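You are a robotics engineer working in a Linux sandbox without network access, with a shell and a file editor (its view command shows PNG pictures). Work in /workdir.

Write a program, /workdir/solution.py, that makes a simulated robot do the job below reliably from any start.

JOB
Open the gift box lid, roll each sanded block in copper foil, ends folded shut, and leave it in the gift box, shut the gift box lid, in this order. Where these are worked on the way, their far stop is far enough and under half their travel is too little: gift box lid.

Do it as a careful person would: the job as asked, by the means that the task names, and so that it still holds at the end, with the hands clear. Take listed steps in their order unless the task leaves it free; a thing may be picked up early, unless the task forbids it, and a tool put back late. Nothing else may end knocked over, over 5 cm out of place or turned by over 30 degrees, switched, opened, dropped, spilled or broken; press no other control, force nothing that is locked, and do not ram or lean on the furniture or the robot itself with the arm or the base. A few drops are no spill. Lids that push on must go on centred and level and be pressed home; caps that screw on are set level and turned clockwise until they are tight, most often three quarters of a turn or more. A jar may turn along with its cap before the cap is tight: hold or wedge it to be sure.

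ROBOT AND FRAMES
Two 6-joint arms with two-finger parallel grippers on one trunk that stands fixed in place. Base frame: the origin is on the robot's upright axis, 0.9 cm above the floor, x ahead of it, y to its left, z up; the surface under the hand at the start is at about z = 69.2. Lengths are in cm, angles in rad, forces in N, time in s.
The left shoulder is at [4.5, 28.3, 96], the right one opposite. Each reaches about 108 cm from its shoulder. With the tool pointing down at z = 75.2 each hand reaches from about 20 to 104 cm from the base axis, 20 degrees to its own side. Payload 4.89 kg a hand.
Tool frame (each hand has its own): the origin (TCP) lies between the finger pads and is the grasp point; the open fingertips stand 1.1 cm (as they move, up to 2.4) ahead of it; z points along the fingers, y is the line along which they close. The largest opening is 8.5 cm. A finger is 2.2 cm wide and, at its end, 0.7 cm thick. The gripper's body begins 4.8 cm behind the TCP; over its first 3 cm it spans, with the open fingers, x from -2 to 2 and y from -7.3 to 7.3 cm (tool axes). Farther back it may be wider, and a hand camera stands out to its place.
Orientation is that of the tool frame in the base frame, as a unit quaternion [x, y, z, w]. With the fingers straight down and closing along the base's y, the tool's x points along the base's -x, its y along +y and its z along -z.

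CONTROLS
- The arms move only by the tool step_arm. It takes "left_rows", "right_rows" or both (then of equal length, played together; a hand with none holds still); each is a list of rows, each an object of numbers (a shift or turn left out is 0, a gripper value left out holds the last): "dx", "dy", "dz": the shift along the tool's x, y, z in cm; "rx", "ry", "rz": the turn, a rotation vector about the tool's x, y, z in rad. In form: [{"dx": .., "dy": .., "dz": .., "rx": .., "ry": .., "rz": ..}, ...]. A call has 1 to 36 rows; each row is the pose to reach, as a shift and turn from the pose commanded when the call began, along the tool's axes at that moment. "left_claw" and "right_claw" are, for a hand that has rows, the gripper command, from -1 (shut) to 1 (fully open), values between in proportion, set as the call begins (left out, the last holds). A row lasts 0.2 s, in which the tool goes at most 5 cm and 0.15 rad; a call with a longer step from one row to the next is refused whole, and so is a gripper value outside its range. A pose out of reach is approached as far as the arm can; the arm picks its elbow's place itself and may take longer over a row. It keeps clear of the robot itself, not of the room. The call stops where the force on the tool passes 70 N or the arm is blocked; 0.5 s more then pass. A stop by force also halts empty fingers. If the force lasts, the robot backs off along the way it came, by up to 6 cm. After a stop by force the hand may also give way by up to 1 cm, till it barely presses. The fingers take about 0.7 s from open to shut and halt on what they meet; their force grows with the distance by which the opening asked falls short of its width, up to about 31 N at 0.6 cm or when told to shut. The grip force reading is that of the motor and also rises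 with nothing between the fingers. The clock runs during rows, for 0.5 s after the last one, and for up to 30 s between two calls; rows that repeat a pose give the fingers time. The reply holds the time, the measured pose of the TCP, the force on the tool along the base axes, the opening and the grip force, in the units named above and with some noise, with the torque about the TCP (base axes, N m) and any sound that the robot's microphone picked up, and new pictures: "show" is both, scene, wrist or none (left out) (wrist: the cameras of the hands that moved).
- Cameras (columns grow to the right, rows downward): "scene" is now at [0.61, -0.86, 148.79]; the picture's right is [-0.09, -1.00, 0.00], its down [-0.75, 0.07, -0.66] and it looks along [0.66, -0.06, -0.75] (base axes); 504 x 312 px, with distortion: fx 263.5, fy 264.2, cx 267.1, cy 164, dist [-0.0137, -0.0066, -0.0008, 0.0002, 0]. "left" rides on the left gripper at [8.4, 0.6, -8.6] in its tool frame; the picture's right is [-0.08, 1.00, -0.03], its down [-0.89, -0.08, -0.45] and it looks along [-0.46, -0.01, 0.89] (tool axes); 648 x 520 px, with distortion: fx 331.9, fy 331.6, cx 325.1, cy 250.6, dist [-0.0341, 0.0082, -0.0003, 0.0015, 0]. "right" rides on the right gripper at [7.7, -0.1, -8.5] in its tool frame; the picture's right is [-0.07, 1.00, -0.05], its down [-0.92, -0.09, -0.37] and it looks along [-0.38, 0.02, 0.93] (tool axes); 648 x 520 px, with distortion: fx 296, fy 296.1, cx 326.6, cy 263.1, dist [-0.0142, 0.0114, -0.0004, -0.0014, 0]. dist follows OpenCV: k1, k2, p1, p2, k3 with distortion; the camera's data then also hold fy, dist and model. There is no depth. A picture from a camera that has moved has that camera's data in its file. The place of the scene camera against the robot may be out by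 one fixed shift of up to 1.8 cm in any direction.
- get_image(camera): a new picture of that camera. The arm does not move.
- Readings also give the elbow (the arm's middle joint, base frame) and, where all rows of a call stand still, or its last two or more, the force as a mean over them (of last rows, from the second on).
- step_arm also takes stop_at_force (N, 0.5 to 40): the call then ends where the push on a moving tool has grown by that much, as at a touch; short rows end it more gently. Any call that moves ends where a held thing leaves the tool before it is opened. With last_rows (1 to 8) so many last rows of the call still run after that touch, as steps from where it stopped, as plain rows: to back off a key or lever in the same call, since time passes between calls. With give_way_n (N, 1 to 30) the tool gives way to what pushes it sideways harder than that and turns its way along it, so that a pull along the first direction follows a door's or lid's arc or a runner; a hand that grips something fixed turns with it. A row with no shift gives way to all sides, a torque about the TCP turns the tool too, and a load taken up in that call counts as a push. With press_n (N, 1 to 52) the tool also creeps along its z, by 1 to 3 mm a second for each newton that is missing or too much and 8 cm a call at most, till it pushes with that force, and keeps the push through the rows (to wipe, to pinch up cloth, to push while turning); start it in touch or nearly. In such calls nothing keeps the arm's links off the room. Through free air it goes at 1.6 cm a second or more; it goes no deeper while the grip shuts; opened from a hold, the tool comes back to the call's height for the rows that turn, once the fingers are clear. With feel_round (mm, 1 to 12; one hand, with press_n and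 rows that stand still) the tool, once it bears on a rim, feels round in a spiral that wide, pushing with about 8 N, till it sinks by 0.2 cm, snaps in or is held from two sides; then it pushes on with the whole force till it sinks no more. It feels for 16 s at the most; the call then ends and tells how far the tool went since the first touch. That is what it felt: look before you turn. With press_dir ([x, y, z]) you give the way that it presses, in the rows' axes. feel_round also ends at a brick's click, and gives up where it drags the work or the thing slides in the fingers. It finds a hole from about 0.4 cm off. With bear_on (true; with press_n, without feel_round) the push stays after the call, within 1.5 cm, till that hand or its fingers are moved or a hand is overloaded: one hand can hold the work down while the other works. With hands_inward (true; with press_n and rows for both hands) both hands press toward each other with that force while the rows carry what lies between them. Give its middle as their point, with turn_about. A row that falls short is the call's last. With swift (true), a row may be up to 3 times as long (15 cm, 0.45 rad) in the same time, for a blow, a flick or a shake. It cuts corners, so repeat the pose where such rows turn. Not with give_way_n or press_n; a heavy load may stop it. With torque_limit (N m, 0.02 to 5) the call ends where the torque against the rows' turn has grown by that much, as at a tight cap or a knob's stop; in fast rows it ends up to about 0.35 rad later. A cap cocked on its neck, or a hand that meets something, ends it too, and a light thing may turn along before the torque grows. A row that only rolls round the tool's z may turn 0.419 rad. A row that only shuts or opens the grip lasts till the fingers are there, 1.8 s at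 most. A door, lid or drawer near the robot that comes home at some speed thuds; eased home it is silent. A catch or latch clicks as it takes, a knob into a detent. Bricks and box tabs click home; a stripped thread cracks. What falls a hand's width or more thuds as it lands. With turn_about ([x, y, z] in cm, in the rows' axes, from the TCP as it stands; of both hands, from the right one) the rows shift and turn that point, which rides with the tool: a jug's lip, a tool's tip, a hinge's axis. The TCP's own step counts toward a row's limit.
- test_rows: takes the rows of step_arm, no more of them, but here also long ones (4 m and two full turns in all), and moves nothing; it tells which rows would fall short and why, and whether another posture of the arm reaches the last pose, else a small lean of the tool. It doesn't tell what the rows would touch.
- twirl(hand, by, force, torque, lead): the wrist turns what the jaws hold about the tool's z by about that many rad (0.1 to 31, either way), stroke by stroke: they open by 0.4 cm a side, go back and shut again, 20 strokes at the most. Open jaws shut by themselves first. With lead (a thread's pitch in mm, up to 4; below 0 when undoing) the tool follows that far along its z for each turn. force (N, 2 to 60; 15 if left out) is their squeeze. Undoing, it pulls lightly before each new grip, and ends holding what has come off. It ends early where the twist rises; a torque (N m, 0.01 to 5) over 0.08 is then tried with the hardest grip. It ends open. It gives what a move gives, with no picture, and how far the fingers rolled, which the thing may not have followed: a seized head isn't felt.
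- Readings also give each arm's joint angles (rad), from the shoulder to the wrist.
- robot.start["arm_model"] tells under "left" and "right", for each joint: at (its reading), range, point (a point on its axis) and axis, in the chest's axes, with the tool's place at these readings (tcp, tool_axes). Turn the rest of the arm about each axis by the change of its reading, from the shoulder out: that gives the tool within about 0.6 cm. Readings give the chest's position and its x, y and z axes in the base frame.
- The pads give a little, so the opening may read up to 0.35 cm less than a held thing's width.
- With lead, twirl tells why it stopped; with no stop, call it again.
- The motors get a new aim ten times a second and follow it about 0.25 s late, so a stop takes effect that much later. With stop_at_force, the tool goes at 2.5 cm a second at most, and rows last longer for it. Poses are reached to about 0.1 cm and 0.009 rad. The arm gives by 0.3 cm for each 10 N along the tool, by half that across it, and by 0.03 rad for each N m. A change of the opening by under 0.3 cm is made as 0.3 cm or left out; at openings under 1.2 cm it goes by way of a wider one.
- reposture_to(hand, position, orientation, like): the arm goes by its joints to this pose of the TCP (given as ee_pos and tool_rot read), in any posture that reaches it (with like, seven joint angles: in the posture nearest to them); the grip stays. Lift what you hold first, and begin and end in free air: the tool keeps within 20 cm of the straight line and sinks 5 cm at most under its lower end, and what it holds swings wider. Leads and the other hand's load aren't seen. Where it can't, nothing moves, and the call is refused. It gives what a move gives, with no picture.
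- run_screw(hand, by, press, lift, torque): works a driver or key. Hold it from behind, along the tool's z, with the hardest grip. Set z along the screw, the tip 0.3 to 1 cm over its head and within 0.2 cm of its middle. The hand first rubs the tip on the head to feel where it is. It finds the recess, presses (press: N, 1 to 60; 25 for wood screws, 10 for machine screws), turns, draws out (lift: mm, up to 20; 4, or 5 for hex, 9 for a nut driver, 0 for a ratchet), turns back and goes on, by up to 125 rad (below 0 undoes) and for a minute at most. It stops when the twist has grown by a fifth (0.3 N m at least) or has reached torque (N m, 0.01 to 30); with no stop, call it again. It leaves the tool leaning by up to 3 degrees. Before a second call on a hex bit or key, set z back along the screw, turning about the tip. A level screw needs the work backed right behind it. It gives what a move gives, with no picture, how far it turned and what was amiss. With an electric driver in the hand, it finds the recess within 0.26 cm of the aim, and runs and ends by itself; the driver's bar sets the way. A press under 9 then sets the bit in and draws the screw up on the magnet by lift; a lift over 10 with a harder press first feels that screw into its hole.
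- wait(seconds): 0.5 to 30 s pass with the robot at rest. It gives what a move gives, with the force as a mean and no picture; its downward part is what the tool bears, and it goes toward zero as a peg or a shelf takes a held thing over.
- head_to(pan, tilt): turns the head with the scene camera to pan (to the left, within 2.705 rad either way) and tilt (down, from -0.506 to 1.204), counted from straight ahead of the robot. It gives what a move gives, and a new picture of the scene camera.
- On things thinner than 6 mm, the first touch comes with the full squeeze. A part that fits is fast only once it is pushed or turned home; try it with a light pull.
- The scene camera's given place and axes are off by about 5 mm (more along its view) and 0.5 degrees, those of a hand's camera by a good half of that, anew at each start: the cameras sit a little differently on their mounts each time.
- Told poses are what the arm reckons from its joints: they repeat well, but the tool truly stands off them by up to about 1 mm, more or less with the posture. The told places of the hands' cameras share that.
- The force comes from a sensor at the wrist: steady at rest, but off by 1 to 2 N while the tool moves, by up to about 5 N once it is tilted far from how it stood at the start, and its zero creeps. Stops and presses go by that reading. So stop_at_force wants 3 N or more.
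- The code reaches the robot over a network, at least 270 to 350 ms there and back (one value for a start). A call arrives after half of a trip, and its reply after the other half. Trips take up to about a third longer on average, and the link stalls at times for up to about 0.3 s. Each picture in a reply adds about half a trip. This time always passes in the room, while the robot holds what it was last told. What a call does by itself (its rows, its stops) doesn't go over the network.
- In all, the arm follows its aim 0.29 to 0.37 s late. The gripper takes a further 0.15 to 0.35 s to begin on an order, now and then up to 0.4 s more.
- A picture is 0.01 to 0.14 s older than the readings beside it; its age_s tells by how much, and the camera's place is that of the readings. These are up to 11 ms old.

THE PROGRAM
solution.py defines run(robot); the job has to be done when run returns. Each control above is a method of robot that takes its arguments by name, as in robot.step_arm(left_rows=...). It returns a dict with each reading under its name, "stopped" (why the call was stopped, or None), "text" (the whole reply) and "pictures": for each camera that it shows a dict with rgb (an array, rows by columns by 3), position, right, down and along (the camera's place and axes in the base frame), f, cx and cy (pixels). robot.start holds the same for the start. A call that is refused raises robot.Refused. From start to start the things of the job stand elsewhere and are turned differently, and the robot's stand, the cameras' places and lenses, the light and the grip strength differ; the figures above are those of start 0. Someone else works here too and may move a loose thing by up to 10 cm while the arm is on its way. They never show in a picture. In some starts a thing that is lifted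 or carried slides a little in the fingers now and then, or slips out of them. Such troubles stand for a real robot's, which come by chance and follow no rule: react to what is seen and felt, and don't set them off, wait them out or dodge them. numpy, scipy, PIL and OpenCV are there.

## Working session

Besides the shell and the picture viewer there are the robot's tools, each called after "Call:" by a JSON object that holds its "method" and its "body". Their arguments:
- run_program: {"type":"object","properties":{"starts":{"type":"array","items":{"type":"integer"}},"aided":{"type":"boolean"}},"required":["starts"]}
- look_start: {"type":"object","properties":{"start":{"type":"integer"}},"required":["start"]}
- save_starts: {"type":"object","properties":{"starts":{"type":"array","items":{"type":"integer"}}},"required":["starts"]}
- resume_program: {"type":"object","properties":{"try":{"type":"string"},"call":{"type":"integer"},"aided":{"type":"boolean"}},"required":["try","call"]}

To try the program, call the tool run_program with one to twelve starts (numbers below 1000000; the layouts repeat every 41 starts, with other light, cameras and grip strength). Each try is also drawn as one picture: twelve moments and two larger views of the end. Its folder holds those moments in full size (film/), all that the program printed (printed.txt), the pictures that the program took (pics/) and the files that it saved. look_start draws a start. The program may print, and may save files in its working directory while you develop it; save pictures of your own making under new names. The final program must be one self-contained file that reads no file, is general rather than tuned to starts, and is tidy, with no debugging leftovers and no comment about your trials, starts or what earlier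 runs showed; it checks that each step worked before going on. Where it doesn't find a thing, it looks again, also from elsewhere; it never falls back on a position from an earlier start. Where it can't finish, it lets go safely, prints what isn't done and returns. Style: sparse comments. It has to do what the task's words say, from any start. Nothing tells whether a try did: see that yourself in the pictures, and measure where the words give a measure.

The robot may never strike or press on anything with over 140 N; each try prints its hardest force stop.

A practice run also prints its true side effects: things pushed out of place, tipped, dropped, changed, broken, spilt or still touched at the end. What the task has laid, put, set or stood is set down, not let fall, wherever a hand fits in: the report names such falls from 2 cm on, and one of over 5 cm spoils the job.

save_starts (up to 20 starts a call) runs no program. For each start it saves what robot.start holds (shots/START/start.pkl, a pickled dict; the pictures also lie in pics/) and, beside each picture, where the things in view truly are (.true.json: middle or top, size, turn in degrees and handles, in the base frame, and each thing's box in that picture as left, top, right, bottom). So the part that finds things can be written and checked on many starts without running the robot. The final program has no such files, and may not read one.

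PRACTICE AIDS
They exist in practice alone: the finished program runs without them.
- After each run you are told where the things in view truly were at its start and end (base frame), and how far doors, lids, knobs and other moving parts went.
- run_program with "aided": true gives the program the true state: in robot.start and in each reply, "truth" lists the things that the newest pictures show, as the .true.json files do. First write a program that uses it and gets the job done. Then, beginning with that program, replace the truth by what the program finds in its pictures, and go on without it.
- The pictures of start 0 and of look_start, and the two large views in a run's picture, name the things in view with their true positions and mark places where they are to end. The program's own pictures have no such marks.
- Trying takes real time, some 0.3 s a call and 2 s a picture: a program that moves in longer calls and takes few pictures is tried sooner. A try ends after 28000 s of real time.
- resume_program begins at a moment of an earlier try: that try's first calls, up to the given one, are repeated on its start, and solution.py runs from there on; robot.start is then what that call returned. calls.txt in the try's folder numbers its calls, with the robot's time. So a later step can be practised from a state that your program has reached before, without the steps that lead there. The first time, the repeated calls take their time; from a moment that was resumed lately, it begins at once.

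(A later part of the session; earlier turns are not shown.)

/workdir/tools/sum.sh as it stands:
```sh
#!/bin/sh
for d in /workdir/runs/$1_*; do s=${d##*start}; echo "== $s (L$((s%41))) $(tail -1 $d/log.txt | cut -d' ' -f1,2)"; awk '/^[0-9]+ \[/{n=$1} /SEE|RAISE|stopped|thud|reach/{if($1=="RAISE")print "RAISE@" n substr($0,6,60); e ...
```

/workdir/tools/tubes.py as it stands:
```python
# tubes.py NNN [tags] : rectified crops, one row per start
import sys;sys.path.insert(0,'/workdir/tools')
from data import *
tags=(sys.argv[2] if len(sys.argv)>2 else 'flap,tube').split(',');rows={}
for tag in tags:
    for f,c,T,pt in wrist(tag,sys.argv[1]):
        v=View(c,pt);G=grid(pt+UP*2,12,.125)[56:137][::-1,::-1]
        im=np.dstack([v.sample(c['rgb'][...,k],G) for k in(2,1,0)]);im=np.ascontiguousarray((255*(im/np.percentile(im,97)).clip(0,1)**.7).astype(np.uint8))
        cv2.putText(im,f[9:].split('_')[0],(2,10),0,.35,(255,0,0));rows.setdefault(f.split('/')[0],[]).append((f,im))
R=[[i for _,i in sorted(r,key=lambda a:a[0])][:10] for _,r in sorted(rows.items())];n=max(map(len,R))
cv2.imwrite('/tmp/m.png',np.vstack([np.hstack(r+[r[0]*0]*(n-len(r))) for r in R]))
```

Call:
{"method": "run_program", "body": {"starts": [4920,4929,2060,9,12,10,4,50,53,43,77,45], "aided": true}}

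```text
start 4920: the program ran to its end; ended at 222 s after 95 calls; force stops 0; side effects: none; picture: runs/083_start4920/film.png
truly, at the start (base frame, cm): gift box lid middle [76.0, 5.0, 74.6], turned to -0.0 degrees (shut 0.0, open 175.0); gift box top [76.0, 5.0, 69.5], turned -114.0 degrees; copper foil sheet middle [56.7, 9.3, 69.3], its own corners [[49.5, 19.8, 69.5], [47.0, 1.0, 69.5], [63.8, -1.3, 69.5], [66.4, 17.5, 69.5]], 100% lying open; copper foil sheet middle [53.7, -13.5, 69.3], its own corners [[46.6, -3.0, 69.5], [44.0, -21.8, 69.5], [60.8, -24.1, 69.5], [63.4, -5.3, 69.5]], 100% lying open; sanded block middle [73.4, 21.9, 70.2], turned -164.0 degrees; sanded block middle [78.4, -16.5, 70.2], turned -68.0 degrees
truly, at the end (base frame, cm): gift box lid middle [75.9, 4.9, 74.6], turned to -0.0 degrees (shut 0.0, open 175.0); gift box top [76.0, 4.9, 69.5], turned -90.0 degrees; copper foil sheet middle [53.8, 9.6, 70.5], its own corners [[55.9, 18.2, 71.4], [53.2, 0.6, 71.7], [52.8, 0.2, 69.3], [55.7, 18.9, 69.3]], 23% lying open; copper foil sheet middle [53.7, -13.5, 69.3], its own corners [[46.6, -3.0, 69.5], [44.0, -21.8, 69.5], [60.8, -24.1, 69.5], [63.4, -5.3, 69.5]], 100% lying open; sanded block middle [78.4, -16.5, 70.2], turned -68.0 degrees; gift box middle [75.8, 4.9, 71.6], turned -90.0 degrees
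truly, parts that move: gift box lid turns from 0 (shut) to 175 (open) degrees: -0 at the start, -0 to -0 on the way, -0 at the end

start 4929: the program ran to its end; ended at 240 s after 96 calls; force stops 0; side effects: none; picture: runs/083_start4929/film.png
truly, at the start (base frame, cm): gift box lid middle [75.5, 20.4, 75.9], turned to -0.0 degrees (shut 0.0, open 175.0); gift box top [75.6, 20.4, 70.8], turned -68.0 degrees; copper foil sheet middle [54.2, 21.9, 70.6], its own corners [[44.2, 29.7, 70.8], [47.6, 11.0, 70.8], [64.3, 14.1, 70.8], [60.9, 32.8, 70.8]], 100% lying open; copper foil sheet middle [58.4, -0.7, 70.6], its own corners [[48.3, 7.1, 70.8], [51.7, -11.6, 70.8], [68.4, -8.6, 70.8], [65.0, 10.1, 70.8]], 100% lying open; sanded block middle [53.8, 35.5, 71.5], turned -3.0 degrees; sanded block middle [77.7, -3.5, 71.5], turned 34.0 degrees
truly, at the end (base frame, cm): gift box lid middle [75.5, 20.4, 75.9], turned to -0.0 degrees (shut 0.0, open 175.0); gift box top [75.6, 20.4, 70.8], turned -90.0 degrees; copper foil sheet middle [54.2, 21.9, 70.6], its own corners [[44.2, 29.7, 70.8], [47.6, 11.0, 70.8], [64.3, 14.1, 70.8], [60.9, 32.8, 70.8]], 100% lying open; copper foil sheet middle [55.8, -1.4, 71.9], its own corners [[54.6, 7.4, 72.7], [58.4, -9.1, 72.4], [56.5, -10.8, 70.6], [52.6, 7.7, 70.6]], 26% lying open; sanded block middle [53.8, 35.5, 71.5], turned -3.0 degrees; gift box middle [75.4, 20.4, 72.9], turned -90.0 degrees
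truly, parts that move: gift box lid turns from 0 (shut) to 175 (open) degrees: -0 at the start, -0 to -0 on the way, -0 at the end

start 2060: the program ran to its end; ended at 240 s after 98 calls; force stops 0; side effects: none; picture: runs/083_start2060/film.png
truly, at the start (base frame, cm): gift box lid middle [72.3, 15.7, 75.1], turned to -0.0 degrees (shut 0.0, open 175.0); gift box top [72.4, 15.7, 70.0], turned -115.0 degrees; copper foil sheet middle [47.3, 26.9, 69.8], its own corners [[36.7, 34.0, 70.0], [41.5, 15.6, 70.0], [57.9, 19.8, 70.0], [53.2, 38.2, 70.0]], 100% lying open; copper foil sheet middle [53.1, 4.6, 69.8], its own corners [[42.5, 11.7, 70.0], [47.2, -6.7, 70.0], [63.7, -2.5, 70.0], [59.0, 15.9, 70.0]], 100% lying open; sanded block middle [73.1, 31.2, 70.6], turned 11.0 degrees; sanded block middle [69.7, -6.7, 70.6], turned 39.0 degrees; gift box middle [72.2, 15.8, 72.1], turned -115.0 degrees
truly, at the end (base frame, cm): gift box lid middle [74.4, 13.8, 75.1], turned to -0.0 degrees (shut 0.0, open 175.0); gift box top [74.5, 13.8, 70.0], turned -90.0 degrees; copper foil sheet middle [47.3, 26.9, 69.8], its own corners [[36.7, 34.0, 70.0], [41.5, 15.6, 70.0], [57.9, 19.8, 70.0], [53.2, 38.2, 70.0]], 100% lying open; copper foil sheet middle [50.9, 4.0, 70.8], its own corners [[49.3, 12.9, 71.9], [53.6, -4.8, 71.8], [53.6, -5.3, 69.7], [49.4, 13.3, 69.7]], 25% lying open; sanded block middle [73.1, 31.2, 70.6], turned 11.0 degrees; gift box middle [74.3, 13.8, 72.1], turned -90.0 degrees
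truly, parts that move: gift box lid turns from 0 (shut) to 175 (open) degrees: -0 at the start, -0 to -0 on the way, -0 at the end

start 9: the program ran to its end; ended at 234 s after 96 calls; force stops 0; side effects: none; picture: runs/083_start9/film.png
truly, at the start (base frame, cm): gift box lid middle [75.5, 20.4, 75.9], turned to -0.0 degrees (shut 0.0, open 175.0); gift box top [75.6, 20.4, 70.8], turned -68.0 degrees; copper foil sheet middle [54.2, 21.9, 70.6], its own corners [[44.2, 29.7, 70.8], [47.6, 11.0, 70.8], [64.3, 14.1, 70.8], [60.9, 32.8, 70.8]], 100% lying open; copper foil sheet middle [58.4, -0.7, 70.6], its own corners [[48.3, 7.1, 70.8], [51.7, -11.6, 70.8], [68.4, -8.6, 70.8], [65.0, 10.1, 70.8]], 100% lying open; sanded block middle [53.8, 35.5, 71.5], turned -3.0 degrees; sanded block middle [77.7, -3.5, 71.5], turned 34.0 degrees; gift box middle [75.4, 20.3, 72.9], turned -68.0 degrees
truly, at the end (base frame, cm): gift box lid middle [75.4, 20.4, 75.9], turned to -0.0 degrees (shut 0.0, open 175.0); gift box top [75.5, 20.4, 70.8], turned -90.0 degrees; copper foil sheet middle [54.2, 21.9, 70.6], its own corners [[44.2, 29.7, 70.8], [47.6, 11.0, 70.8], [64.3, 14.1, 70.8], [60.9, 32.8, 70.8]], 100% lying open; copper foil sheet middle [55.8, -1.3, 71.8], its own corners [[53.2, 7.8, 73.1], [58.0, -9.2, 72.8], [56.5, -11.1, 70.6], [54.2, 7.6, 70.6]], 26% lying open; sanded block middle [53.8, 35.5, 71.5], turned -3.0 degrees; gift box middle [75.3, 20.4, 72.9], turned -90.0 degrees
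truly, parts that move: gift box lid turns from 0 (shut) to 175 (open) degrees: -0 at the start, -0 to -0 on the way, -0 at the end

start 12: the program ran to its end; ended at 223 s after 95 calls; force stops 0; side effects: none; picture: runs/083_start12/film.png
truly, at the start (base frame, cm): gift box lid middle [72.8, 9.7, 75.7], turned to -0.0 degrees (shut 0.0, open 175.0); gift box top [72.9, 9.6, 70.7], turned -96.0 degrees; copper foil sheet middle [51.3, 19.0, 70.4], its own corners [[41.6, 27.2, 70.7], [44.2, 8.4, 70.7], [61.0, 10.7, 70.7], [58.4, 29.5, 70.7]], 100% lying open; copper foil sheet middle [54.4, -3.8, 70.4], its own corners [[44.8, 4.5, 70.7], [47.3, -14.4, 70.7], [64.1, -12.1, 70.7], [61.6, 6.7, 70.7]], 100% lying open; sanded block middle [58.2, 38.9, 71.3], turned -159.0 degrees; sanded block middle [76.4, -12.3, 71.3], turned -163.0 degrees
truly, at the end (base frame, cm): gift box lid middle [74.8, 9.7, 75.7], turned to -0.0 degrees (shut 0.0, open 175.0); gift box top [74.9, 9.6, 70.7], turned -96.0 degrees; copper foil sheet middle [51.3, 19.0, 70.4], its own corners [[41.6, 27.2, 70.7], [44.2, 8.4, 70.7], [61.0, 10.7, 70.7], [58.4, 29.5, 70.7]], 100% lying open; copper foil sheet middle [51.8, -4.5, 71.6], its own corners [[50.9, 3.9, 71.8], [52.9, -13.4, 72.8], [52.8, -13.9, 70.7], [49.9, 4.7, 70.4]], 27% lying open; sanded block middle [58.2, 38.9, 71.3], turned -159.0 degrees; gift box middle [74.7, 9.7, 72.7], turned -96.0 degrees
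truly, parts that move: gift box lid turns from 0 (shut) to 175 (open) degrees: -0 at the start, -0 to -0 on the way, -0 at the end

start 10: the program ran to its end; ended at 239 s after 96 calls; force stops 0; side effects: none; picture: runs/083_start10/film.png
truly, at the start (base frame, cm): gift box lid middle [72.3, 15.7, 75.1], turned to -0.0 degrees (shut 0.0, open 175.0); gift box top [72.4, 15.7, 70.0], turned -115.0 degrees; copper foil sheet middle [47.3, 26.9, 69.8], its own corners [[36.7, 34.0, 70.0], [41.5, 15.6, 70.0], [57.9, 19.8, 70.0], [53.2, 38.2, 70.0]], 100% lying open; copper foil sheet middle [53.1, 4.6, 69.8], its own corners [[42.5, 11.7, 70.0], [47.2, -6.7, 70.0], [63.7, -2.5, 70.0], [59.0, 15.9, 70.0]], 100% lying open; sanded block middle [73.1, 31.2, 70.6], turned 11.0 degrees; sanded block middle [69.7, -6.7, 70.6], turned 39.0 degrees; gift box middle [72.2, 15.8, 72.1], turned -115.0 degrees
truly, at the end (base frame, cm): gift box lid middle [74.3, 13.6, 75.1], turned to -0.0 degrees (shut 0.0, open 175.0); copper foil sheet middle [47.3, 26.9, 69.8], its own corners [[36.7, 34.0, 70.0], [41.5, 15.6, 70.0], [57.9, 19.8, 70.0], [53.2, 38.2, 70.0]], 100% lying open; copper foil sheet middle [50.4, 4.1, 71.0], its own corners [[49.7, 11.7, 70.9], [53.3, -4.5, 71.3], [52.3, -4.8, 69.7], [46.8, 13.2, 69.7]], 26% lying open; sanded block middle [73.1, 31.2, 70.6], turned 11.0 degrees; gift box middle [74.2, 13.6, 72.1], turned -90.0 degrees
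truly, parts that move: gift box lid turns from 0 (shut) to 175 (open) degrees: -0 at the start, -0 to -0 on the way, -0 at the end

start 4: the program ran to its end; ended at 214 s after 95 calls; force stops 0; side effects: none; picture: runs/083_start4/film.png
truly, at the start (base frame, cm): gift box lid middle [87.2, 4.2, 75.5], turned to -0.0 degrees (shut 0.0, open 175.0); gift box top [87.3, 4.1, 70.4], turned -137.0 degrees; copper foil sheet middle [57.5, 11.1, 70.2], its own corners [[48.7, 20.3, 70.4], [49.4, 1.3, 70.4], [66.3, 1.9, 70.4], [65.7, 20.9, 70.4]], 100% lying open; copper foil sheet middle [58.3, -11.9, 70.2], its own corners [[49.5, -2.7, 70.4], [50.1, -21.7, 70.4], [67.1, -21.1, 70.4], [66.5, -2.1, 70.4]], 100% lying open; sanded block middle [71.2, 23.3, 71.0], turned 109.0 degrees; sanded block middle [73.6, -19.3, 71.0], turned -28.0 degrees
truly, at the end (base frame, cm): gift box lid middle [87.1, 4.1, 75.5], turned to -0.0 degrees (shut 0.0, open 175.0); gift box top [87.2, 4.1, 70.4], turned -90.0 degrees; copper foil sheet middle [57.5, 11.1, 70.2], its own corners [[48.7, 20.3, 70.4], [49.4, 1.3, 70.4], [66.3, 1.9, 70.4], [65.7, 20.9, 70.4]], 100% lying open; copper foil sheet middle [55.4, -11.9, 71.3], its own corners [[55.1, -2.6, 72.4], [57.0, -20.2, 71.8], [56.4, -21.4, 70.2], [55.2, -2.5, 70.1]], 25% lying open; sanded block middle [71.2, 23.3, 71.0], turned 109.0 degrees; gift box middle [87.0, 4.1, 72.5], turned -90.0 degrees
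truly, parts that move: gift box lid turns from 0 (shut) to 175 (open) degrees: -0 at the start, -0 to -0 on the way, -0 at the end

start 50: the program ran to its end; ended at 227 s after 96 calls; force stops 0; side effects: none; picture: runs/083_start50/film.png
truly, at the start (base frame, cm): gift box lid middle [75.5, 20.4, 75.9], turned to -0.0 degrees (shut 0.0, open 175.0); gift box top [75.6, 20.4, 70.8], turned -68.0 degrees; copper foil sheet middle [54.2, 21.9, 70.6], its own corners [[44.2, 29.7, 70.8], [47.6, 11.0, 70.8], [64.3, 14.1, 70.8], [60.9, 32.8, 70.8]], 100% lying open; copper foil sheet middle [58.4, -0.7, 70.6], its own corners [[48.3, 7.1, 70.8], [51.7, -11.6, 70.8], [68.4, -8.6, 70.8], [65.0, 10.1, 70.8]], 100% lying open; sanded block middle [53.8, 35.5, 71.5], turned -3.0 degrees; sanded block middle [77.7, -3.5, 71.5], turned 34.0 degrees
truly, at the end (base frame, cm): gift box lid middle [75.5, 20.3, 75.9], turned to -0.0 degrees (shut 0.0, open 175.0); copper foil sheet middle [54.2, 21.9, 70.6], its own corners [[44.2, 29.7, 70.8], [47.6, 11.0, 70.8], [64.3, 14.1, 70.8], [60.9, 32.8, 70.8]], 100% lying open; copper foil sheet middle [55.8, -1.2, 71.9], its own corners [[53.6, 7.8, 73.2], [57.6, -9.9, 72.9], [57.1, -10.4, 70.8], [53.1, 8.1, 70.6]], 26% lying open; sanded block middle [53.8, 35.5, 71.5], turned -3.0 degrees; gift box middle [75.4, 20.3, 72.9], turned -90.0 degrees
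truly, parts that move: gift box lid turns from 0 (shut) to 175 (open) degrees: -0 at the start, -0 to -0 on the way, -0 at the end

start 53: the program ran to its end; ended at 224 s after 95 calls; force stops 0; side effects: none; picture: runs/083_start53/film.png
truly, at the start (base frame, cm): gift box lid middle [72.8, 9.7, 75.7], turned to -0.0 degrees (shut 0.0, open 175.0); gift box top [72.9, 9.6, 70.7], turned -96.0 degrees; copper foil sheet middle [51.3, 19.0, 70.4], its own corners [[41.6, 27.2, 70.7], [44.2, 8.4, 70.7], [61.0, 10.7, 70.7], [58.4, 29.5, 70.7]], 100% lying open; copper foil sheet middle [54.4, -3.8, 70.4], its own corners [[44.8, 4.5, 70.7], [47.3, -14.4, 70.7], [64.1, -12.1, 70.7], [61.6, 6.7, 70.7]], 100% lying open; sanded block middle [58.2, 38.9, 71.3], turned -159.0 degrees; sanded block middle [76.4, -12.3, 71.3], turned -163.0 degrees; gift box middle [72.7, 9.7, 72.7], turned -96.0 degrees
truly, at the end (base frame, cm): gift box lid middle [74.8, 9.7, 75.7], turned to -0.0 degrees (shut 0.0, open 175.0); gift box top [74.9, 9.6, 70.7], turned -96.0 degrees; copper foil sheet middle [51.3, 19.0, 70.4], its own corners [[41.6, 27.2, 70.7], [44.2, 8.4, 70.7], [61.0, 10.7, 70.7], [58.4, 29.5, 70.7]], 100% lying open; copper foil sheet middle [51.8, -4.6, 71.5], its own corners [[50.0, 4.4, 72.9], [54.3, -12.6, 71.8], [52.7, -14.0, 70.5], [50.6, 4.6, 70.4]], 25% lying open; sanded block middle [58.2, 38.9, 71.3], turned -159.0 degrees; gift box middle [74.7, 9.7, 72.7], turned -96.0 degrees
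truly, parts that move: gift box lid turns from 0 (shut) to 175 (open) degrees: -0 at the start, -0 to -0 on the way, -0 at the end

start 43: the program ran to its end; ended at 208 s after 88 calls; force stops 0; side effects: none; picture: runs/083_start43/film.png
truly, at the start (base frame, cm): gift box lid middle [70.9, 21.3, 75.9], turned to -0.0 degrees (shut 0.0, open 175.0); gift box top [71.0, 21.3, 70.8], turned -85.0 degrees; copper foil sheet middle [51.2, 23.8, 70.6], its own corners [[41.0, 31.4, 70.8], [44.9, 12.8, 70.8], [61.5, 16.2, 70.8], [57.6, 34.8, 70.8]], 100% lying open; copper foil sheet middle [55.9, 1.3, 70.6], its own corners [[45.7, 8.9, 70.8], [49.5, -9.7, 70.8], [66.2, -6.3, 70.8], [62.3, 12.3, 70.8]], 100% lying open; sanded block middle [65.4, 43.2, 71.4], turned -91.0 degrees; sanded block middle [72.4, -8.8, 71.4], turned -176.0 degrees; gift box middle [70.8, 21.3, 72.9], turned -85.0 degrees
truly, at the end (base frame, cm): gift box lid middle [70.9, 21.3, 75.9], turned to -0.0 degrees (shut 0.0, open 175.0); gift box top [71.0, 21.3, 70.8], turned -85.0 degrees; copper foil sheet middle [51.2, 23.8, 70.6], its own corners [[41.0, 31.4, 70.8], [44.9, 12.8, 70.8], [61.5, 16.2, 70.8], [57.6, 34.8, 70.8]], 100% lying open; copper foil sheet middle [53.2, 0.7, 71.9], its own corners [[53.0, 9.2, 72.8], [55.9, -7.9, 72.8], [54.8, -8.8, 70.5], [50.7, 9.5, 70.5]], 22% lying open; sanded block middle [65.4, 43.2, 71.4], turned -91.0 degrees; gift box middle [70.8, 21.3, 72.9], turned -85.0 degrees
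truly, parts that move: gift box lid turns from 0 (shut) to 175 (open) degrees: -0 at the start, -0 to -0 on the way, -0 at the end

start 77: the program ran to its end; ended at 230 s after 95 calls; force stops 0; side effects: none; picture: runs/083_start77/film.png
truly, at the start (base frame, cm): gift box lid middle [74.5, 7.4, 75.8], turned to -0.0 degrees (shut 0.0, open 175.0); gift box top [74.6, 7.3, 70.7], turned -115.0 degrees; copper foil sheet middle [51.4, 11.0, 70.4], its own corners [[42.7, 20.4, 70.7], [43.1, 1.4, 70.7], [60.0, 1.6, 70.7], [59.7, 20.6, 70.7]], 100% lying open; copper foil sheet middle [51.8, -12.0, 70.4], its own corners [[43.2, -2.6, 70.7], [43.5, -21.6, 70.7], [60.4, -21.4, 70.7], [60.1, -2.4, 70.7]], 100% lying open; sanded block middle [60.2, 28.1, 71.2], turned 154.0 degrees; sanded block middle [74.4, -24.6, 71.2], turned 32.0 degrees; gift box middle [74.4, 7.4, 72.7], turned -115.0 degrees
truly, at the end (base frame, cm): gift box lid middle [74.5, 7.4, 75.8], turned to -0.0 degrees (shut 0.0, open 175.0); copper foil sheet middle [51.4, 11.0, 70.4], its own corners [[42.8, 20.4, 70.7], [43.1, 1.4, 70.7], [60.0, 1.6, 70.7], [59.7, 20.6, 70.7]], 100% lying open; copper foil sheet middle [49.1, -12.2, 71.5], its own corners [[50.0, -3.3, 72.5], [49.9, -21.1, 72.7], [49.4, -21.7, 70.5], [50.0, -2.8, 70.4]], 25% lying open; sanded block middle [60.2, 28.1, 71.2], turned 154.0 degrees; sanded block middle [49.4, -12.0, 71.4], turned -89.0 degrees; gift box middle [74.4, 7.4, 72.7], turned -90.0 degrees
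truly, parts that move: gift box lid turns from 0 (shut) to 175 (open) degrees: -0 at the start, -0 to -0 on the way, -0 at the end

start 45: the program ran to its end; ended at 219 s after 95 calls; force stops 0; side effects: none; picture: runs/083_start45/film.png
truly, at the start (base frame, cm): gift box lid middle [87.2, 4.2, 75.5], turned to -0.0 degrees (shut 0.0, open 175.0); gift box top [87.3, 4.1, 70.4], turned -137.0 degrees; copper foil sheet middle [57.5, 11.1, 70.2], its own corners [[48.7, 20.3, 70.4], [49.4, 1.3, 70.4], [66.3, 1.9, 70.4], [65.7, 20.9, 70.4]], 100% lying open; copper foil sheet middle [58.3, -11.9, 70.2], its own corners [[49.5, -2.7, 70.4], [50.1, -21.7, 70.4], [67.1, -21.1, 70.4], [66.5, -2.1, 70.4]], 100% lying open; sanded block middle [71.2, 23.3, 71.0], turned 109.0 degrees; sanded block middle [73.6, -19.3, 71.0], turned -28.0 degrees
truly, at the end (base frame, cm): gift box lid middle [87.1, 4.1, 75.5], turned to -0.0 degrees (shut 0.0, open 175.0); gift box top [87.2, 4.1, 70.4], turned -89.0 degrees; copper foil sheet middle [57.5, 11.1, 70.2], its own corners [[48.7, 20.3, 70.4], [49.4, 1.3, 70.4], [66.3, 1.9, 70.4], [65.7, 20.9, 70.4]], 100% lying open; copper foil sheet middle [55.6, -12.2, 71.3], its own corners [[55.1, -3.2, 72.0], [56.5, -20.7, 72.5], [56.0, -21.5, 70.2], [54.4, -2.9, 70.1]], 26% lying open; sanded block middle [71.2, 23.3, 71.0], turned 109.0 degrees; sanded block middle [56.0, -11.9, 71.4], turned 92.0 degrees; gift box middle [87.0, 4.1, 72.5], turned -89.0 degrees
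truly, parts that move: gift box lid turns from 0 (shut) to 175 (open) degrees: -0 at the start, -0 to -0 on the way, -0 at the end
```

```bash
cd /workdir; for s in 4920 4929 2060 9 12 10 4 50 53 43 77 45; do echo "== $s"; grep -E '^SEE [0-9]+:' runs/083_start$s/log.txt | sed 's/SEE //' | tr '\n' '|'; echo; done
```

```text
== 4920
0: d0.71 y0.1 t0 a-0 w2.48 g11 [11.2, 2.4, 1.8]|1: d0.70 y0.1 t0 a-0 w2.48 g11 |2: d0.71 y0.1 t0 a-0 w2.48 g12 |3: d0.69 y0.1 t0 a-0 w2.48 g11 |4: d0.69 y0.1 t0 a-0 w2.48 g12 |5: d1.05 y0.0 t-1 a-0 w1.93 g18 |6: d0.92 y0.0 t-2 a-0 w1.88 g17 |7: d0.98 y-0.1 t-1 a-0 w1.88 g17 |8: d0.75 y0.1 t0 a-0 w2.6 g18 |9: d1.62 y0.0 t1 a-1 w2.55 g18 |10: d1.41 y0.1 t-0 a-2 w2.55 g17 |11: d0.87 y-0.0 t-0 a1 w1.95 g18 |12: d0.84 y0.0 t1 a1 w1.95 g19 |13: d0.93 y0.0 t1 a-0 w1.95 g18 |14: d0.69 y0.0 t-0 a-0 w2.6 g19 |15: d0.76 y0.1 t1 a-0 w2.6 g18 |
== 4929
0: d0.70 y-0.0 t1 a0 w2.84 g8 [12.9, 2.8, 1.9]|1: d0.70 y-0.0 t1 a0 w2.84 g8 |2: d0.69 y-0.0 t1 a0 w2.84 g8 |3: d0.69 y-0.0 t1 a0 w2.84 g8 |4: d0.67 y-0.0 t0 a0 w2.84 g7 |5: d1.11 y0.0 t-1 a0 w2.0 g19 |6: d0.59 y0.2 t-5 a0 w1.97 g12 |7: d0.81 y0.0 t-1 a1 w1.91 g11 |8: d0.60 y0.1 t-2 a0 w2.93 g12 |9: d0.52 y-0.0 t3 a3 w2.93 g12 |10: d0.66 y0.0 t1 a0 w2.93 g12 |11: d1.30 y0.1 t0 a0 w2.03 g20 |12: d1.13 y-0.1 t-1 a-1 w2.0 g19 |13: d1.16 y0.0 t-1 a0 w2.0 g19 |14: d0.57 y-0.0 t-1 a0 w2.96 g14 |15: d0.64 y-0.0 t1 a-1 w2.96 g14 |
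== 2060
0: d0.50 y0.0 t1 a-0 w2.86 g12 [12.9, 2.8, 1.7]|1: d0.51 y0.0 t1 a-0 w2.86 g12 |2: d0.51 y0.0 t1 a-0 w2.86 g12 |3: d0.50 y0.0 t1 a-0 w2.86 g12 |4: d0.63 y0.1 t1 a-0 w2.86 g12 |5: d1.18 y-0.1 t-0 a-0 w1.77 g11 |6: d1.15 y0.0 t0 a-0 w1.77 g11 |7: d1.16 y-0.0 t-0 a-0 w1.77 g11 |8: d0.64 y-0.0 t1 a-0 w2.96 g24 |9: d0.58 y-0.1 t7 a-1 w2.92 g24 |10: d0.64 y-0.0 t2 a-0 w2.92 g23 |11: d1.23 y-0.0 t1 a-0 w1.84 g17 |12: d1.24 y0.0 t1 a2 w1.84 g16 |13: d1.28 y0.1 t1 a1 w1.84 g16 |14: d0.60 y-0.0 t-0 a1 w2.96 g24 |15: d0.71 y-0.1 t2 a-0 w2.96 g23 |
== 9
0: d0.75 y-0.0 t1 a0 w2.83 g8 [12.9, 2.8, 1.9]|1: d0.75 y-0.1 t1 a0 w2.83 g8 |2: d0.75 y-0.1 t1 a0 w2.83 g8 |3: d0.76 y-0.1 t1 a0 w2.83 g8 |4: d0.81 y-0.1 t-1 a-1 w2.83 g8 |5: d1.06 y0.1 t-1 a-1 w1.97 g15 |6: d1.02 y0.0 t-1 a-2 w1.97 g12 |7: d1.12 y-0.0 t-1 a0 w1.97 g12 |8: d0.72 y-0.1 t0 a0 w2.97 g12 |9: d0.37 y-0.0 t1 a3 w2.97 g12 |10: d0.71 y0.0 t-0 a0 w2.97 g12 |11: d1.23 y0.1 t0 a0 w2.05 g18 |12: d1.13 y-0.0 t1 a-1 w2.05 g18 |13: d1.11 y-0.0 t1 a-1 w2.05 g18 |14: d0.68 y-0.1 t0 a-1 w2.97 g12 |15: d0.74 y0.0 t1 a0 w2.97 g12 |
== 12
0: d0.70 y-0.1 t1 a0 w2.83 g9 [12.8, 2.8, 1.8]|1: d0.69 y-0.1 t0 a0 w2.83 g8 |2: d0.70 y-0.0 t0 a0 w2.83 g9 |3: d0.69 y-0.0 t0 a0 w2.83 g9 |4: d0.78 y-0.1 t0 a-1 w2.83 g8 |5: d1.13 y0.0 t0 a0 w1.85 g12 |6: d1.07 y0.1 t0 a0 w1.85 g12 |7: d1.07 y0.1 t0 a0 w1.85 g12 |8: d0.80 y-0.0 t1 a0 w2.91 g15 |9: d0.46 y-0.0 t2 a2 w2.91 g16 |10: d0.57 y-0.0 t0 a-1 w2.91 g15 |11: d1.24 y-0.1 t0 a0 w1.96 g17 |12: d1.26 y0.0 t1 a-1 w1.93 g17 |13: d1.25 y-0.0 t0 a-1 w1.93 g17 |14: d0.75 y-0.0 t0 a0 w2.91 g17 |15: d0.88 y0.1 t2 a0 w2.91 g17 |
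== 10
0: d0.64 y0.1 t1 a-0 w2.84 g12 [12.9, 2.8, 1.7]|1: d0.63 y0.1 t1 a-0 w2.84 g12 |2: d0.63 y0.1 t1 a-0 w2.84 g12 |3: d0.63 y0.1 t1 a-0 w2.84 g12 |4: d0.67 y-0.0 t-0 a-0 w2.84 g12 |5: d1.26 y-0.0 t-1 a-0 w1.8 g16 |6: d1.07 y-0.0 t-2 a-0 w1.8 g14 |7: d1.16 y-0.0 t-1 a-1 w1.8 g14 |8: d0.77 y0.0 t-1 a-0 w2.92 g22 |9: d0.70 y0.0 t7 a-2 w2.95 g23 |10: d1.05 y-0.0 t1 a-1 w2.92 g22 |11: d1.36 y-0.0 t0 a-0 w1.84 g18 |12: d1.36 y0.1 t1 a1 w1.84 g17 |13: d1.31 y-0.0 t0 a-0 w1.84 g17 |14: d0.68 y0.1 t0 a-0 w2.95 g23 |15: d0.82 y0.1 t2 a-0 w2.92 g22 |
== 4
0: d0.59 y-0.1 t1 a0 w2.68 g13 [12.1, 2.6, 1.8]|1: d0.59 y-0.1 t1 a0 w2.68 g13 |2: d0.59 y-0.1 t0 a0 w2.68 g13 |3: d0.59 y-0.1 t1 a0 w2.68 g12 |4: d0.78 y-0.1 t0 a-1 w2.68 g14 |5: d0.97 y0.1 t-1 a0 w1.93 g16 |6: d0.83 y0.1 t-0 a-1 w1.84 g13 |7: d0.92 y0.1 t-0 a0 w1.84 g14 |8: d0.57 y0.0 t-1 a-1 w2.76 g19 |9: d0.16 y-0.0 t3 a3 w2.76 g20 |10: d0.52 y-0.1 t1 a-1 w2.76 g20 |11: d1.18 y0.1 t0 a0 w1.96 g16 |12: d1.27 y-0.1 t0 a-1 w1.96 g16 |13: d1.24 y-0.0 t0 a-1 w1.96 g16 |14: d0.61 y-0.0 t0 a-1 w2.81 g19 |15: d0.62 y0.0 t1 a0 w2.76 g18 |
== 50
0: d0.63 y-0.1 t1 a-0 w2.84 g10 [12.9, 2.8, 1.9]|1: d0.64 y-0.1 t1 a-0 w2.84 g10 |2: d0.62 y-0.1 t1 a-0 w2.84 g10 |3: d0.62 y-0.1 t1 a-0 w2.84 g10 |4: d0.62 y-0.1 t0 a-0 w2.84 g10 |5: d1.43 y-0.1 t-1 a-0 w2.0 g15 |6: d0.93 y0.0 t-2 a1 w2.0 g15 |7: d1.12 y-0.0 t-1 a2 w2.0 g15 |8: d0.75 y0.0 t-0 a1 w2.96 g14 |9: d0.32 y-0.0 t1 a3 w2.96 g15 |10: d0.50 y-0.0 t-0 a-0 w2.96 g15 |11: d1.51 y-0.1 t0 a-0 w2.04 g15 |12: d1.35 y-0.1 t1 a-0 w2.04 g15 |13: d1.35 y-0.1 t0 a-0 w2.04 g16 |14: d0.74 y0.0 t0 a-0 w2.96 g15 |15: d0.76 y-0.0 t2 a-0 w2.96 g15 |
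== 53
0: d0.61 y-0.1 t1 a0 w2.84 g11 [12.8, 2.8, 1.8]|1: d0.60 y-0.1 t1 a0 w2.84 g11 |2: d0.61 y-0.1 t1 a0 w2.84 g11 |3: d0.60 y-0.1 t1 a0 w2.84 g11 |4: d0.66 y-0.1 t-1 a-1 w2.84 g10 |5: d1.50 y0.1 t-1 a-1 w1.88 g19 |6: d1.40 y0.1 t-2 a1 w1.88 g18 |7: d1.32 y0.0 t-1 a0 w1.88 g18 |8: d0.62 y-0.0 t-1 a0 w2.92 g22 |9: d0.35 y0.1 t3 a4 w2.92 g22 |10: d0.70 y0.0 t-0 a0 w2.92 g21 |11: d1.50 y-0.0 t0 a0 w1.96 g22 |12: d1.64 y0.0 t1 a0 w1.92 g21 |13: d1.56 y0.1 t-0 a-1 w1.92 g22 |14: d0.52 y0.0 t0 a-1 w2.92 g22 |15: d0.65 y-0.0 t2 a0 w2.92 g22 |
== 43
0: d0.68 y0.1 t1 a0 w2.48 g10 [11.3, 2.4, 1.8]|1: d0.66 y0.1 t1 a0 w2.48 g10 |2: d0.67 y0.1 t1 a0 w2.48 g10 |3: d0.67 y0.0 t1 a0 w2.48 g10 |4: d0.67 y0.1 t-0 a0 w2.48 g10 |5: d1.34 y0.0 t0 a0 w1.97 g14 |6: d1.10 y-0.0 t-1 a0 w1.97 g14 |7: d1.24 y-0.1 t-1 a-1 w1.97 g15 |8: d0.55 y-0.0 t-0 a0 w2.58 g15 |9: d0.36 y0.0 t2 a-3 w2.58 g15 |10: d0.60 y0.0 t1 a0 w2.58 g15 |11: d1.45 y0.0 t0 a0 w2.01 g15 |12: d1.46 y-0.0 t1 a0 w2.01 g14 |13: d1.43 y-0.1 t1 a0 w1.97 g15 |14: d0.62 y0.1 t1 a0 w2.58 g15 |15: d0.81 y0.1 t2 a0 w2.58 g16 |
== 77
0: d0.62 y0.0 t0 a0 w2.64 g13 [12.0, 2.6, 1.7]|1: d0.61 y0.0 t0 a0 w2.64 g13 |2: d0.61 y0.0 t0 a0 w2.64 g13 |3: d0.61 y0.0 t0 a0 w2.64 g13 |4: d0.67 y-0.0 t0 a0 w2.64 g13 |5: d1.44 y-0.0 t-1 a0 w1.8 g16 |6: d1.42 y0.0 t-1 a0 w1.75 g15 |7: d1.40 y0.0 t-1 a0 w1.8 g16 |8: d0.69 y-0.1 t-1 a0 w2.76 g20 |9: d0.48 y-0.1 t3 a2 w2.76 g20 |10: d0.62 y-0.1 t1 a0 w2.76 g20 |11: d1.38 y0.0 t1 a0 w1.85 g17 |12: d1.67 y-0.1 t0 a0 w1.85 g16 |13: d1.63 y0.0 t0 a-1 w1.85 g16 |14: d0.54 y-0.1 t-0 a0 w2.76 g20 |15: d0.64 y-0.1 t2 a0 w2.76 g20 |
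== 45
0: d0.60 y-0.1 t0 a0 w2.67 g15 [12.1, 2.6, 1.8]|1: d0.61 y-0.1 t0 a0 w2.67 g14 |2: d0.61 y-0.1 t0 a0 w2.67 g14 |3: d0.61 y-0.1 t0 a0 w2.67 g15 |4: d0.67 y-0.1 t0 a0 w2.67 g14 |5: d1.42 y0.1 t-1 a0 w1.92 g15 |6: d1.17 y0.1 t-2 a0 w1.88 g15 |7: d1.29 y-0.0 t-1 a0 w1.88 g14 |8: d0.59 y-0.0 t-1 a-1 w2.76 g19 |9: d0.21 y-0.0 t2 a1 w2.76 g18 |10: d0.47 y-0.0 t1 a-1 w2.76 g18 |11: d1.45 y0.0 t-0 a0 w1.96 g18 |12: d1.52 y0.1 t1 a-2 w1.92 g18 |13: d1.56 y0.0 t1 a-1 w1.92 g18 |14: d0.65 y-0.1 t1 a-1 w2.8 g18 |15: d0.87 y-0.1 t-0 a0 w2.8 g18 |
```

```bash
cd /workdir && for s in 4920 4 50 53 45; do echo "== $s"; grep -E 'hand_over L[0-9]+ .* R[0-9]+' runs/083_start$s/log.txt | cut -c1-150; done; python3 tools/tubes.py 083 tube; python3 - <<'E'
import cv2,numpy as np
im=cv2.imread('/tmp/m.png')[:,:193];h=im.shape[0]//3
cv2.imwrite('/tmp/m.png',cv2.resize(np.hstack([im[:h],im[h:2*h],im[2*h:]]),None,fx=2,fy=2))
E
```

```text
== 4920
67 [165] hand_over L20 p[56.79 11.87 73.88] f[2 1 -0] w2.48 g11 R20 p[54.04 7.07 73.6 ] f[0 -1 1] w4.85 g0
73 [178] hand_over L24 p[54.38 12.24 73.74] f[-4 1 1] w5.47 g0 R24 p[55.83 6.77 73.66] f[1 1 -0] w1.88 g17
79 [191] hand_over L24 p[56.79 11.89 72.99] f[2 2 -0] w2.55 g18 R24 p[53.8 7.09 72.8 ] f[-2 -1 4] w4.8 g0
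85 [204] hand_over L21 p[54.34 12.19 72.99] f[-5 3 4] w5.47 g0 R21 p[55.91 6.73 72.71] f[1 1 -0] w1.95 g19
== 4
67 [159] hand_over L20 p[55.94 -9.64 74.48] f[0 0 -1] w4.84 g0 R20 p[58.19 -14.76 74.74] f[-1 -3 4] w2.68 g12
73 [172] hand_over L24 p[57.87 -9.5 74.43] f[-0 0 1] w1.84 g13 R24 p[55.79 -14.83 74.68] f[-2 2 -3] w5.55 g0
79 [185] hand_over L24 p[55.86 -9.64 73.68] f[-2 0 3] w4.84 g0 R24 p[58.24 -14.69 73.9 ] f[-1 -2 3] w2.76 g20
85 [197] hand_over L21 p[57.92 -9.56 73.47] f[-0 0 2] w1.96 g16 R21 p[55.82 -14.79 73.9 ] f[-3 1 0] w5.55 g1
== 50
68 [169] hand_over L20 p[56.18 1.6 74.67] f[-1 2 -1] w4.84 g0 R20 p[58.93 -3.18 75.2 ] f[-1 1 1] w2.84 g10
74 [182] hand_over L24 p[57.48 1.82 74.68] f[2 -4 0] w2.0 g15 R24 p[56.55 -3.65 75.17] f[1 1 -3] w5.72 g0
80 [196] hand_over L24 p[56.04 1.45 74.01] f[-4 2 6] w4.88 g0 R24 p[58.95 -3.15 74.3 ] f[-1 1 1] w2.96 g15
86 [209] hand_over L21 p[57.44 1.86 73.82] f[2 -4 1] w2.04 g15 R21 p[56.49 -3.63 74.4 ] f[-0 0 -0] w5.76 g0
== 53
67 [168] hand_over L20 p[52.18 -1.44 74.37] f[2 -4 0] w4.8 g0 R20 p[54.67 -6.41 75 ] f[-0 0 -2] w2.84 g11
73 [181] hand_over L24 p[53.51 -1.33 74.49] f[-0 2 -0] w1.88 g18 R24 p[52.33 -6.7 74.97] f[0 -1 1] w5.72 g0
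79 [194] hand_over L24 p[52.09 -1.55 73.65] f[-1 -5 5] w4.88 g0 R24 p[54.73 -6.49 74.09] f[0 0 -2] w2.92 g22
85 [206] hand_over L21 p[53.58 -1.33 73.39] f[0 2 -0] w1.92 g21 R21 p[52.23 -6.76 74.16] f[-1 -1 4] w5.84 g1
== 45
67 [164] hand_over L20 p[56.25 -9.32 74.17] f[2 -0 1] w4.8 g0 R20 p[58.3 -14.52 74.71] f[-1 0 1] w2.67 g15
73 [177] hand_over L24 p[57.69 -9.34 74.13] f[-2 0 -0] w1.88 g15 R24 p[55.88 -14.55 74.64] f[-1 -0 -0] w5.56 g0
79 [190] hand_over L24 p[56.24 -9.37 73.53] f[-1 -0 6] w4.84 g1 R24 p[58.29 -14.51 73.85] f[-1 0 1] w2.76 g18
85 [202] hand_over L21 p[57.73 -9.26 73.1 ] f[-2 1 -0] w1.92 g18 R21 p[55.9 -14.56 73.82] f[-3 0 3] w5.56 g0
```

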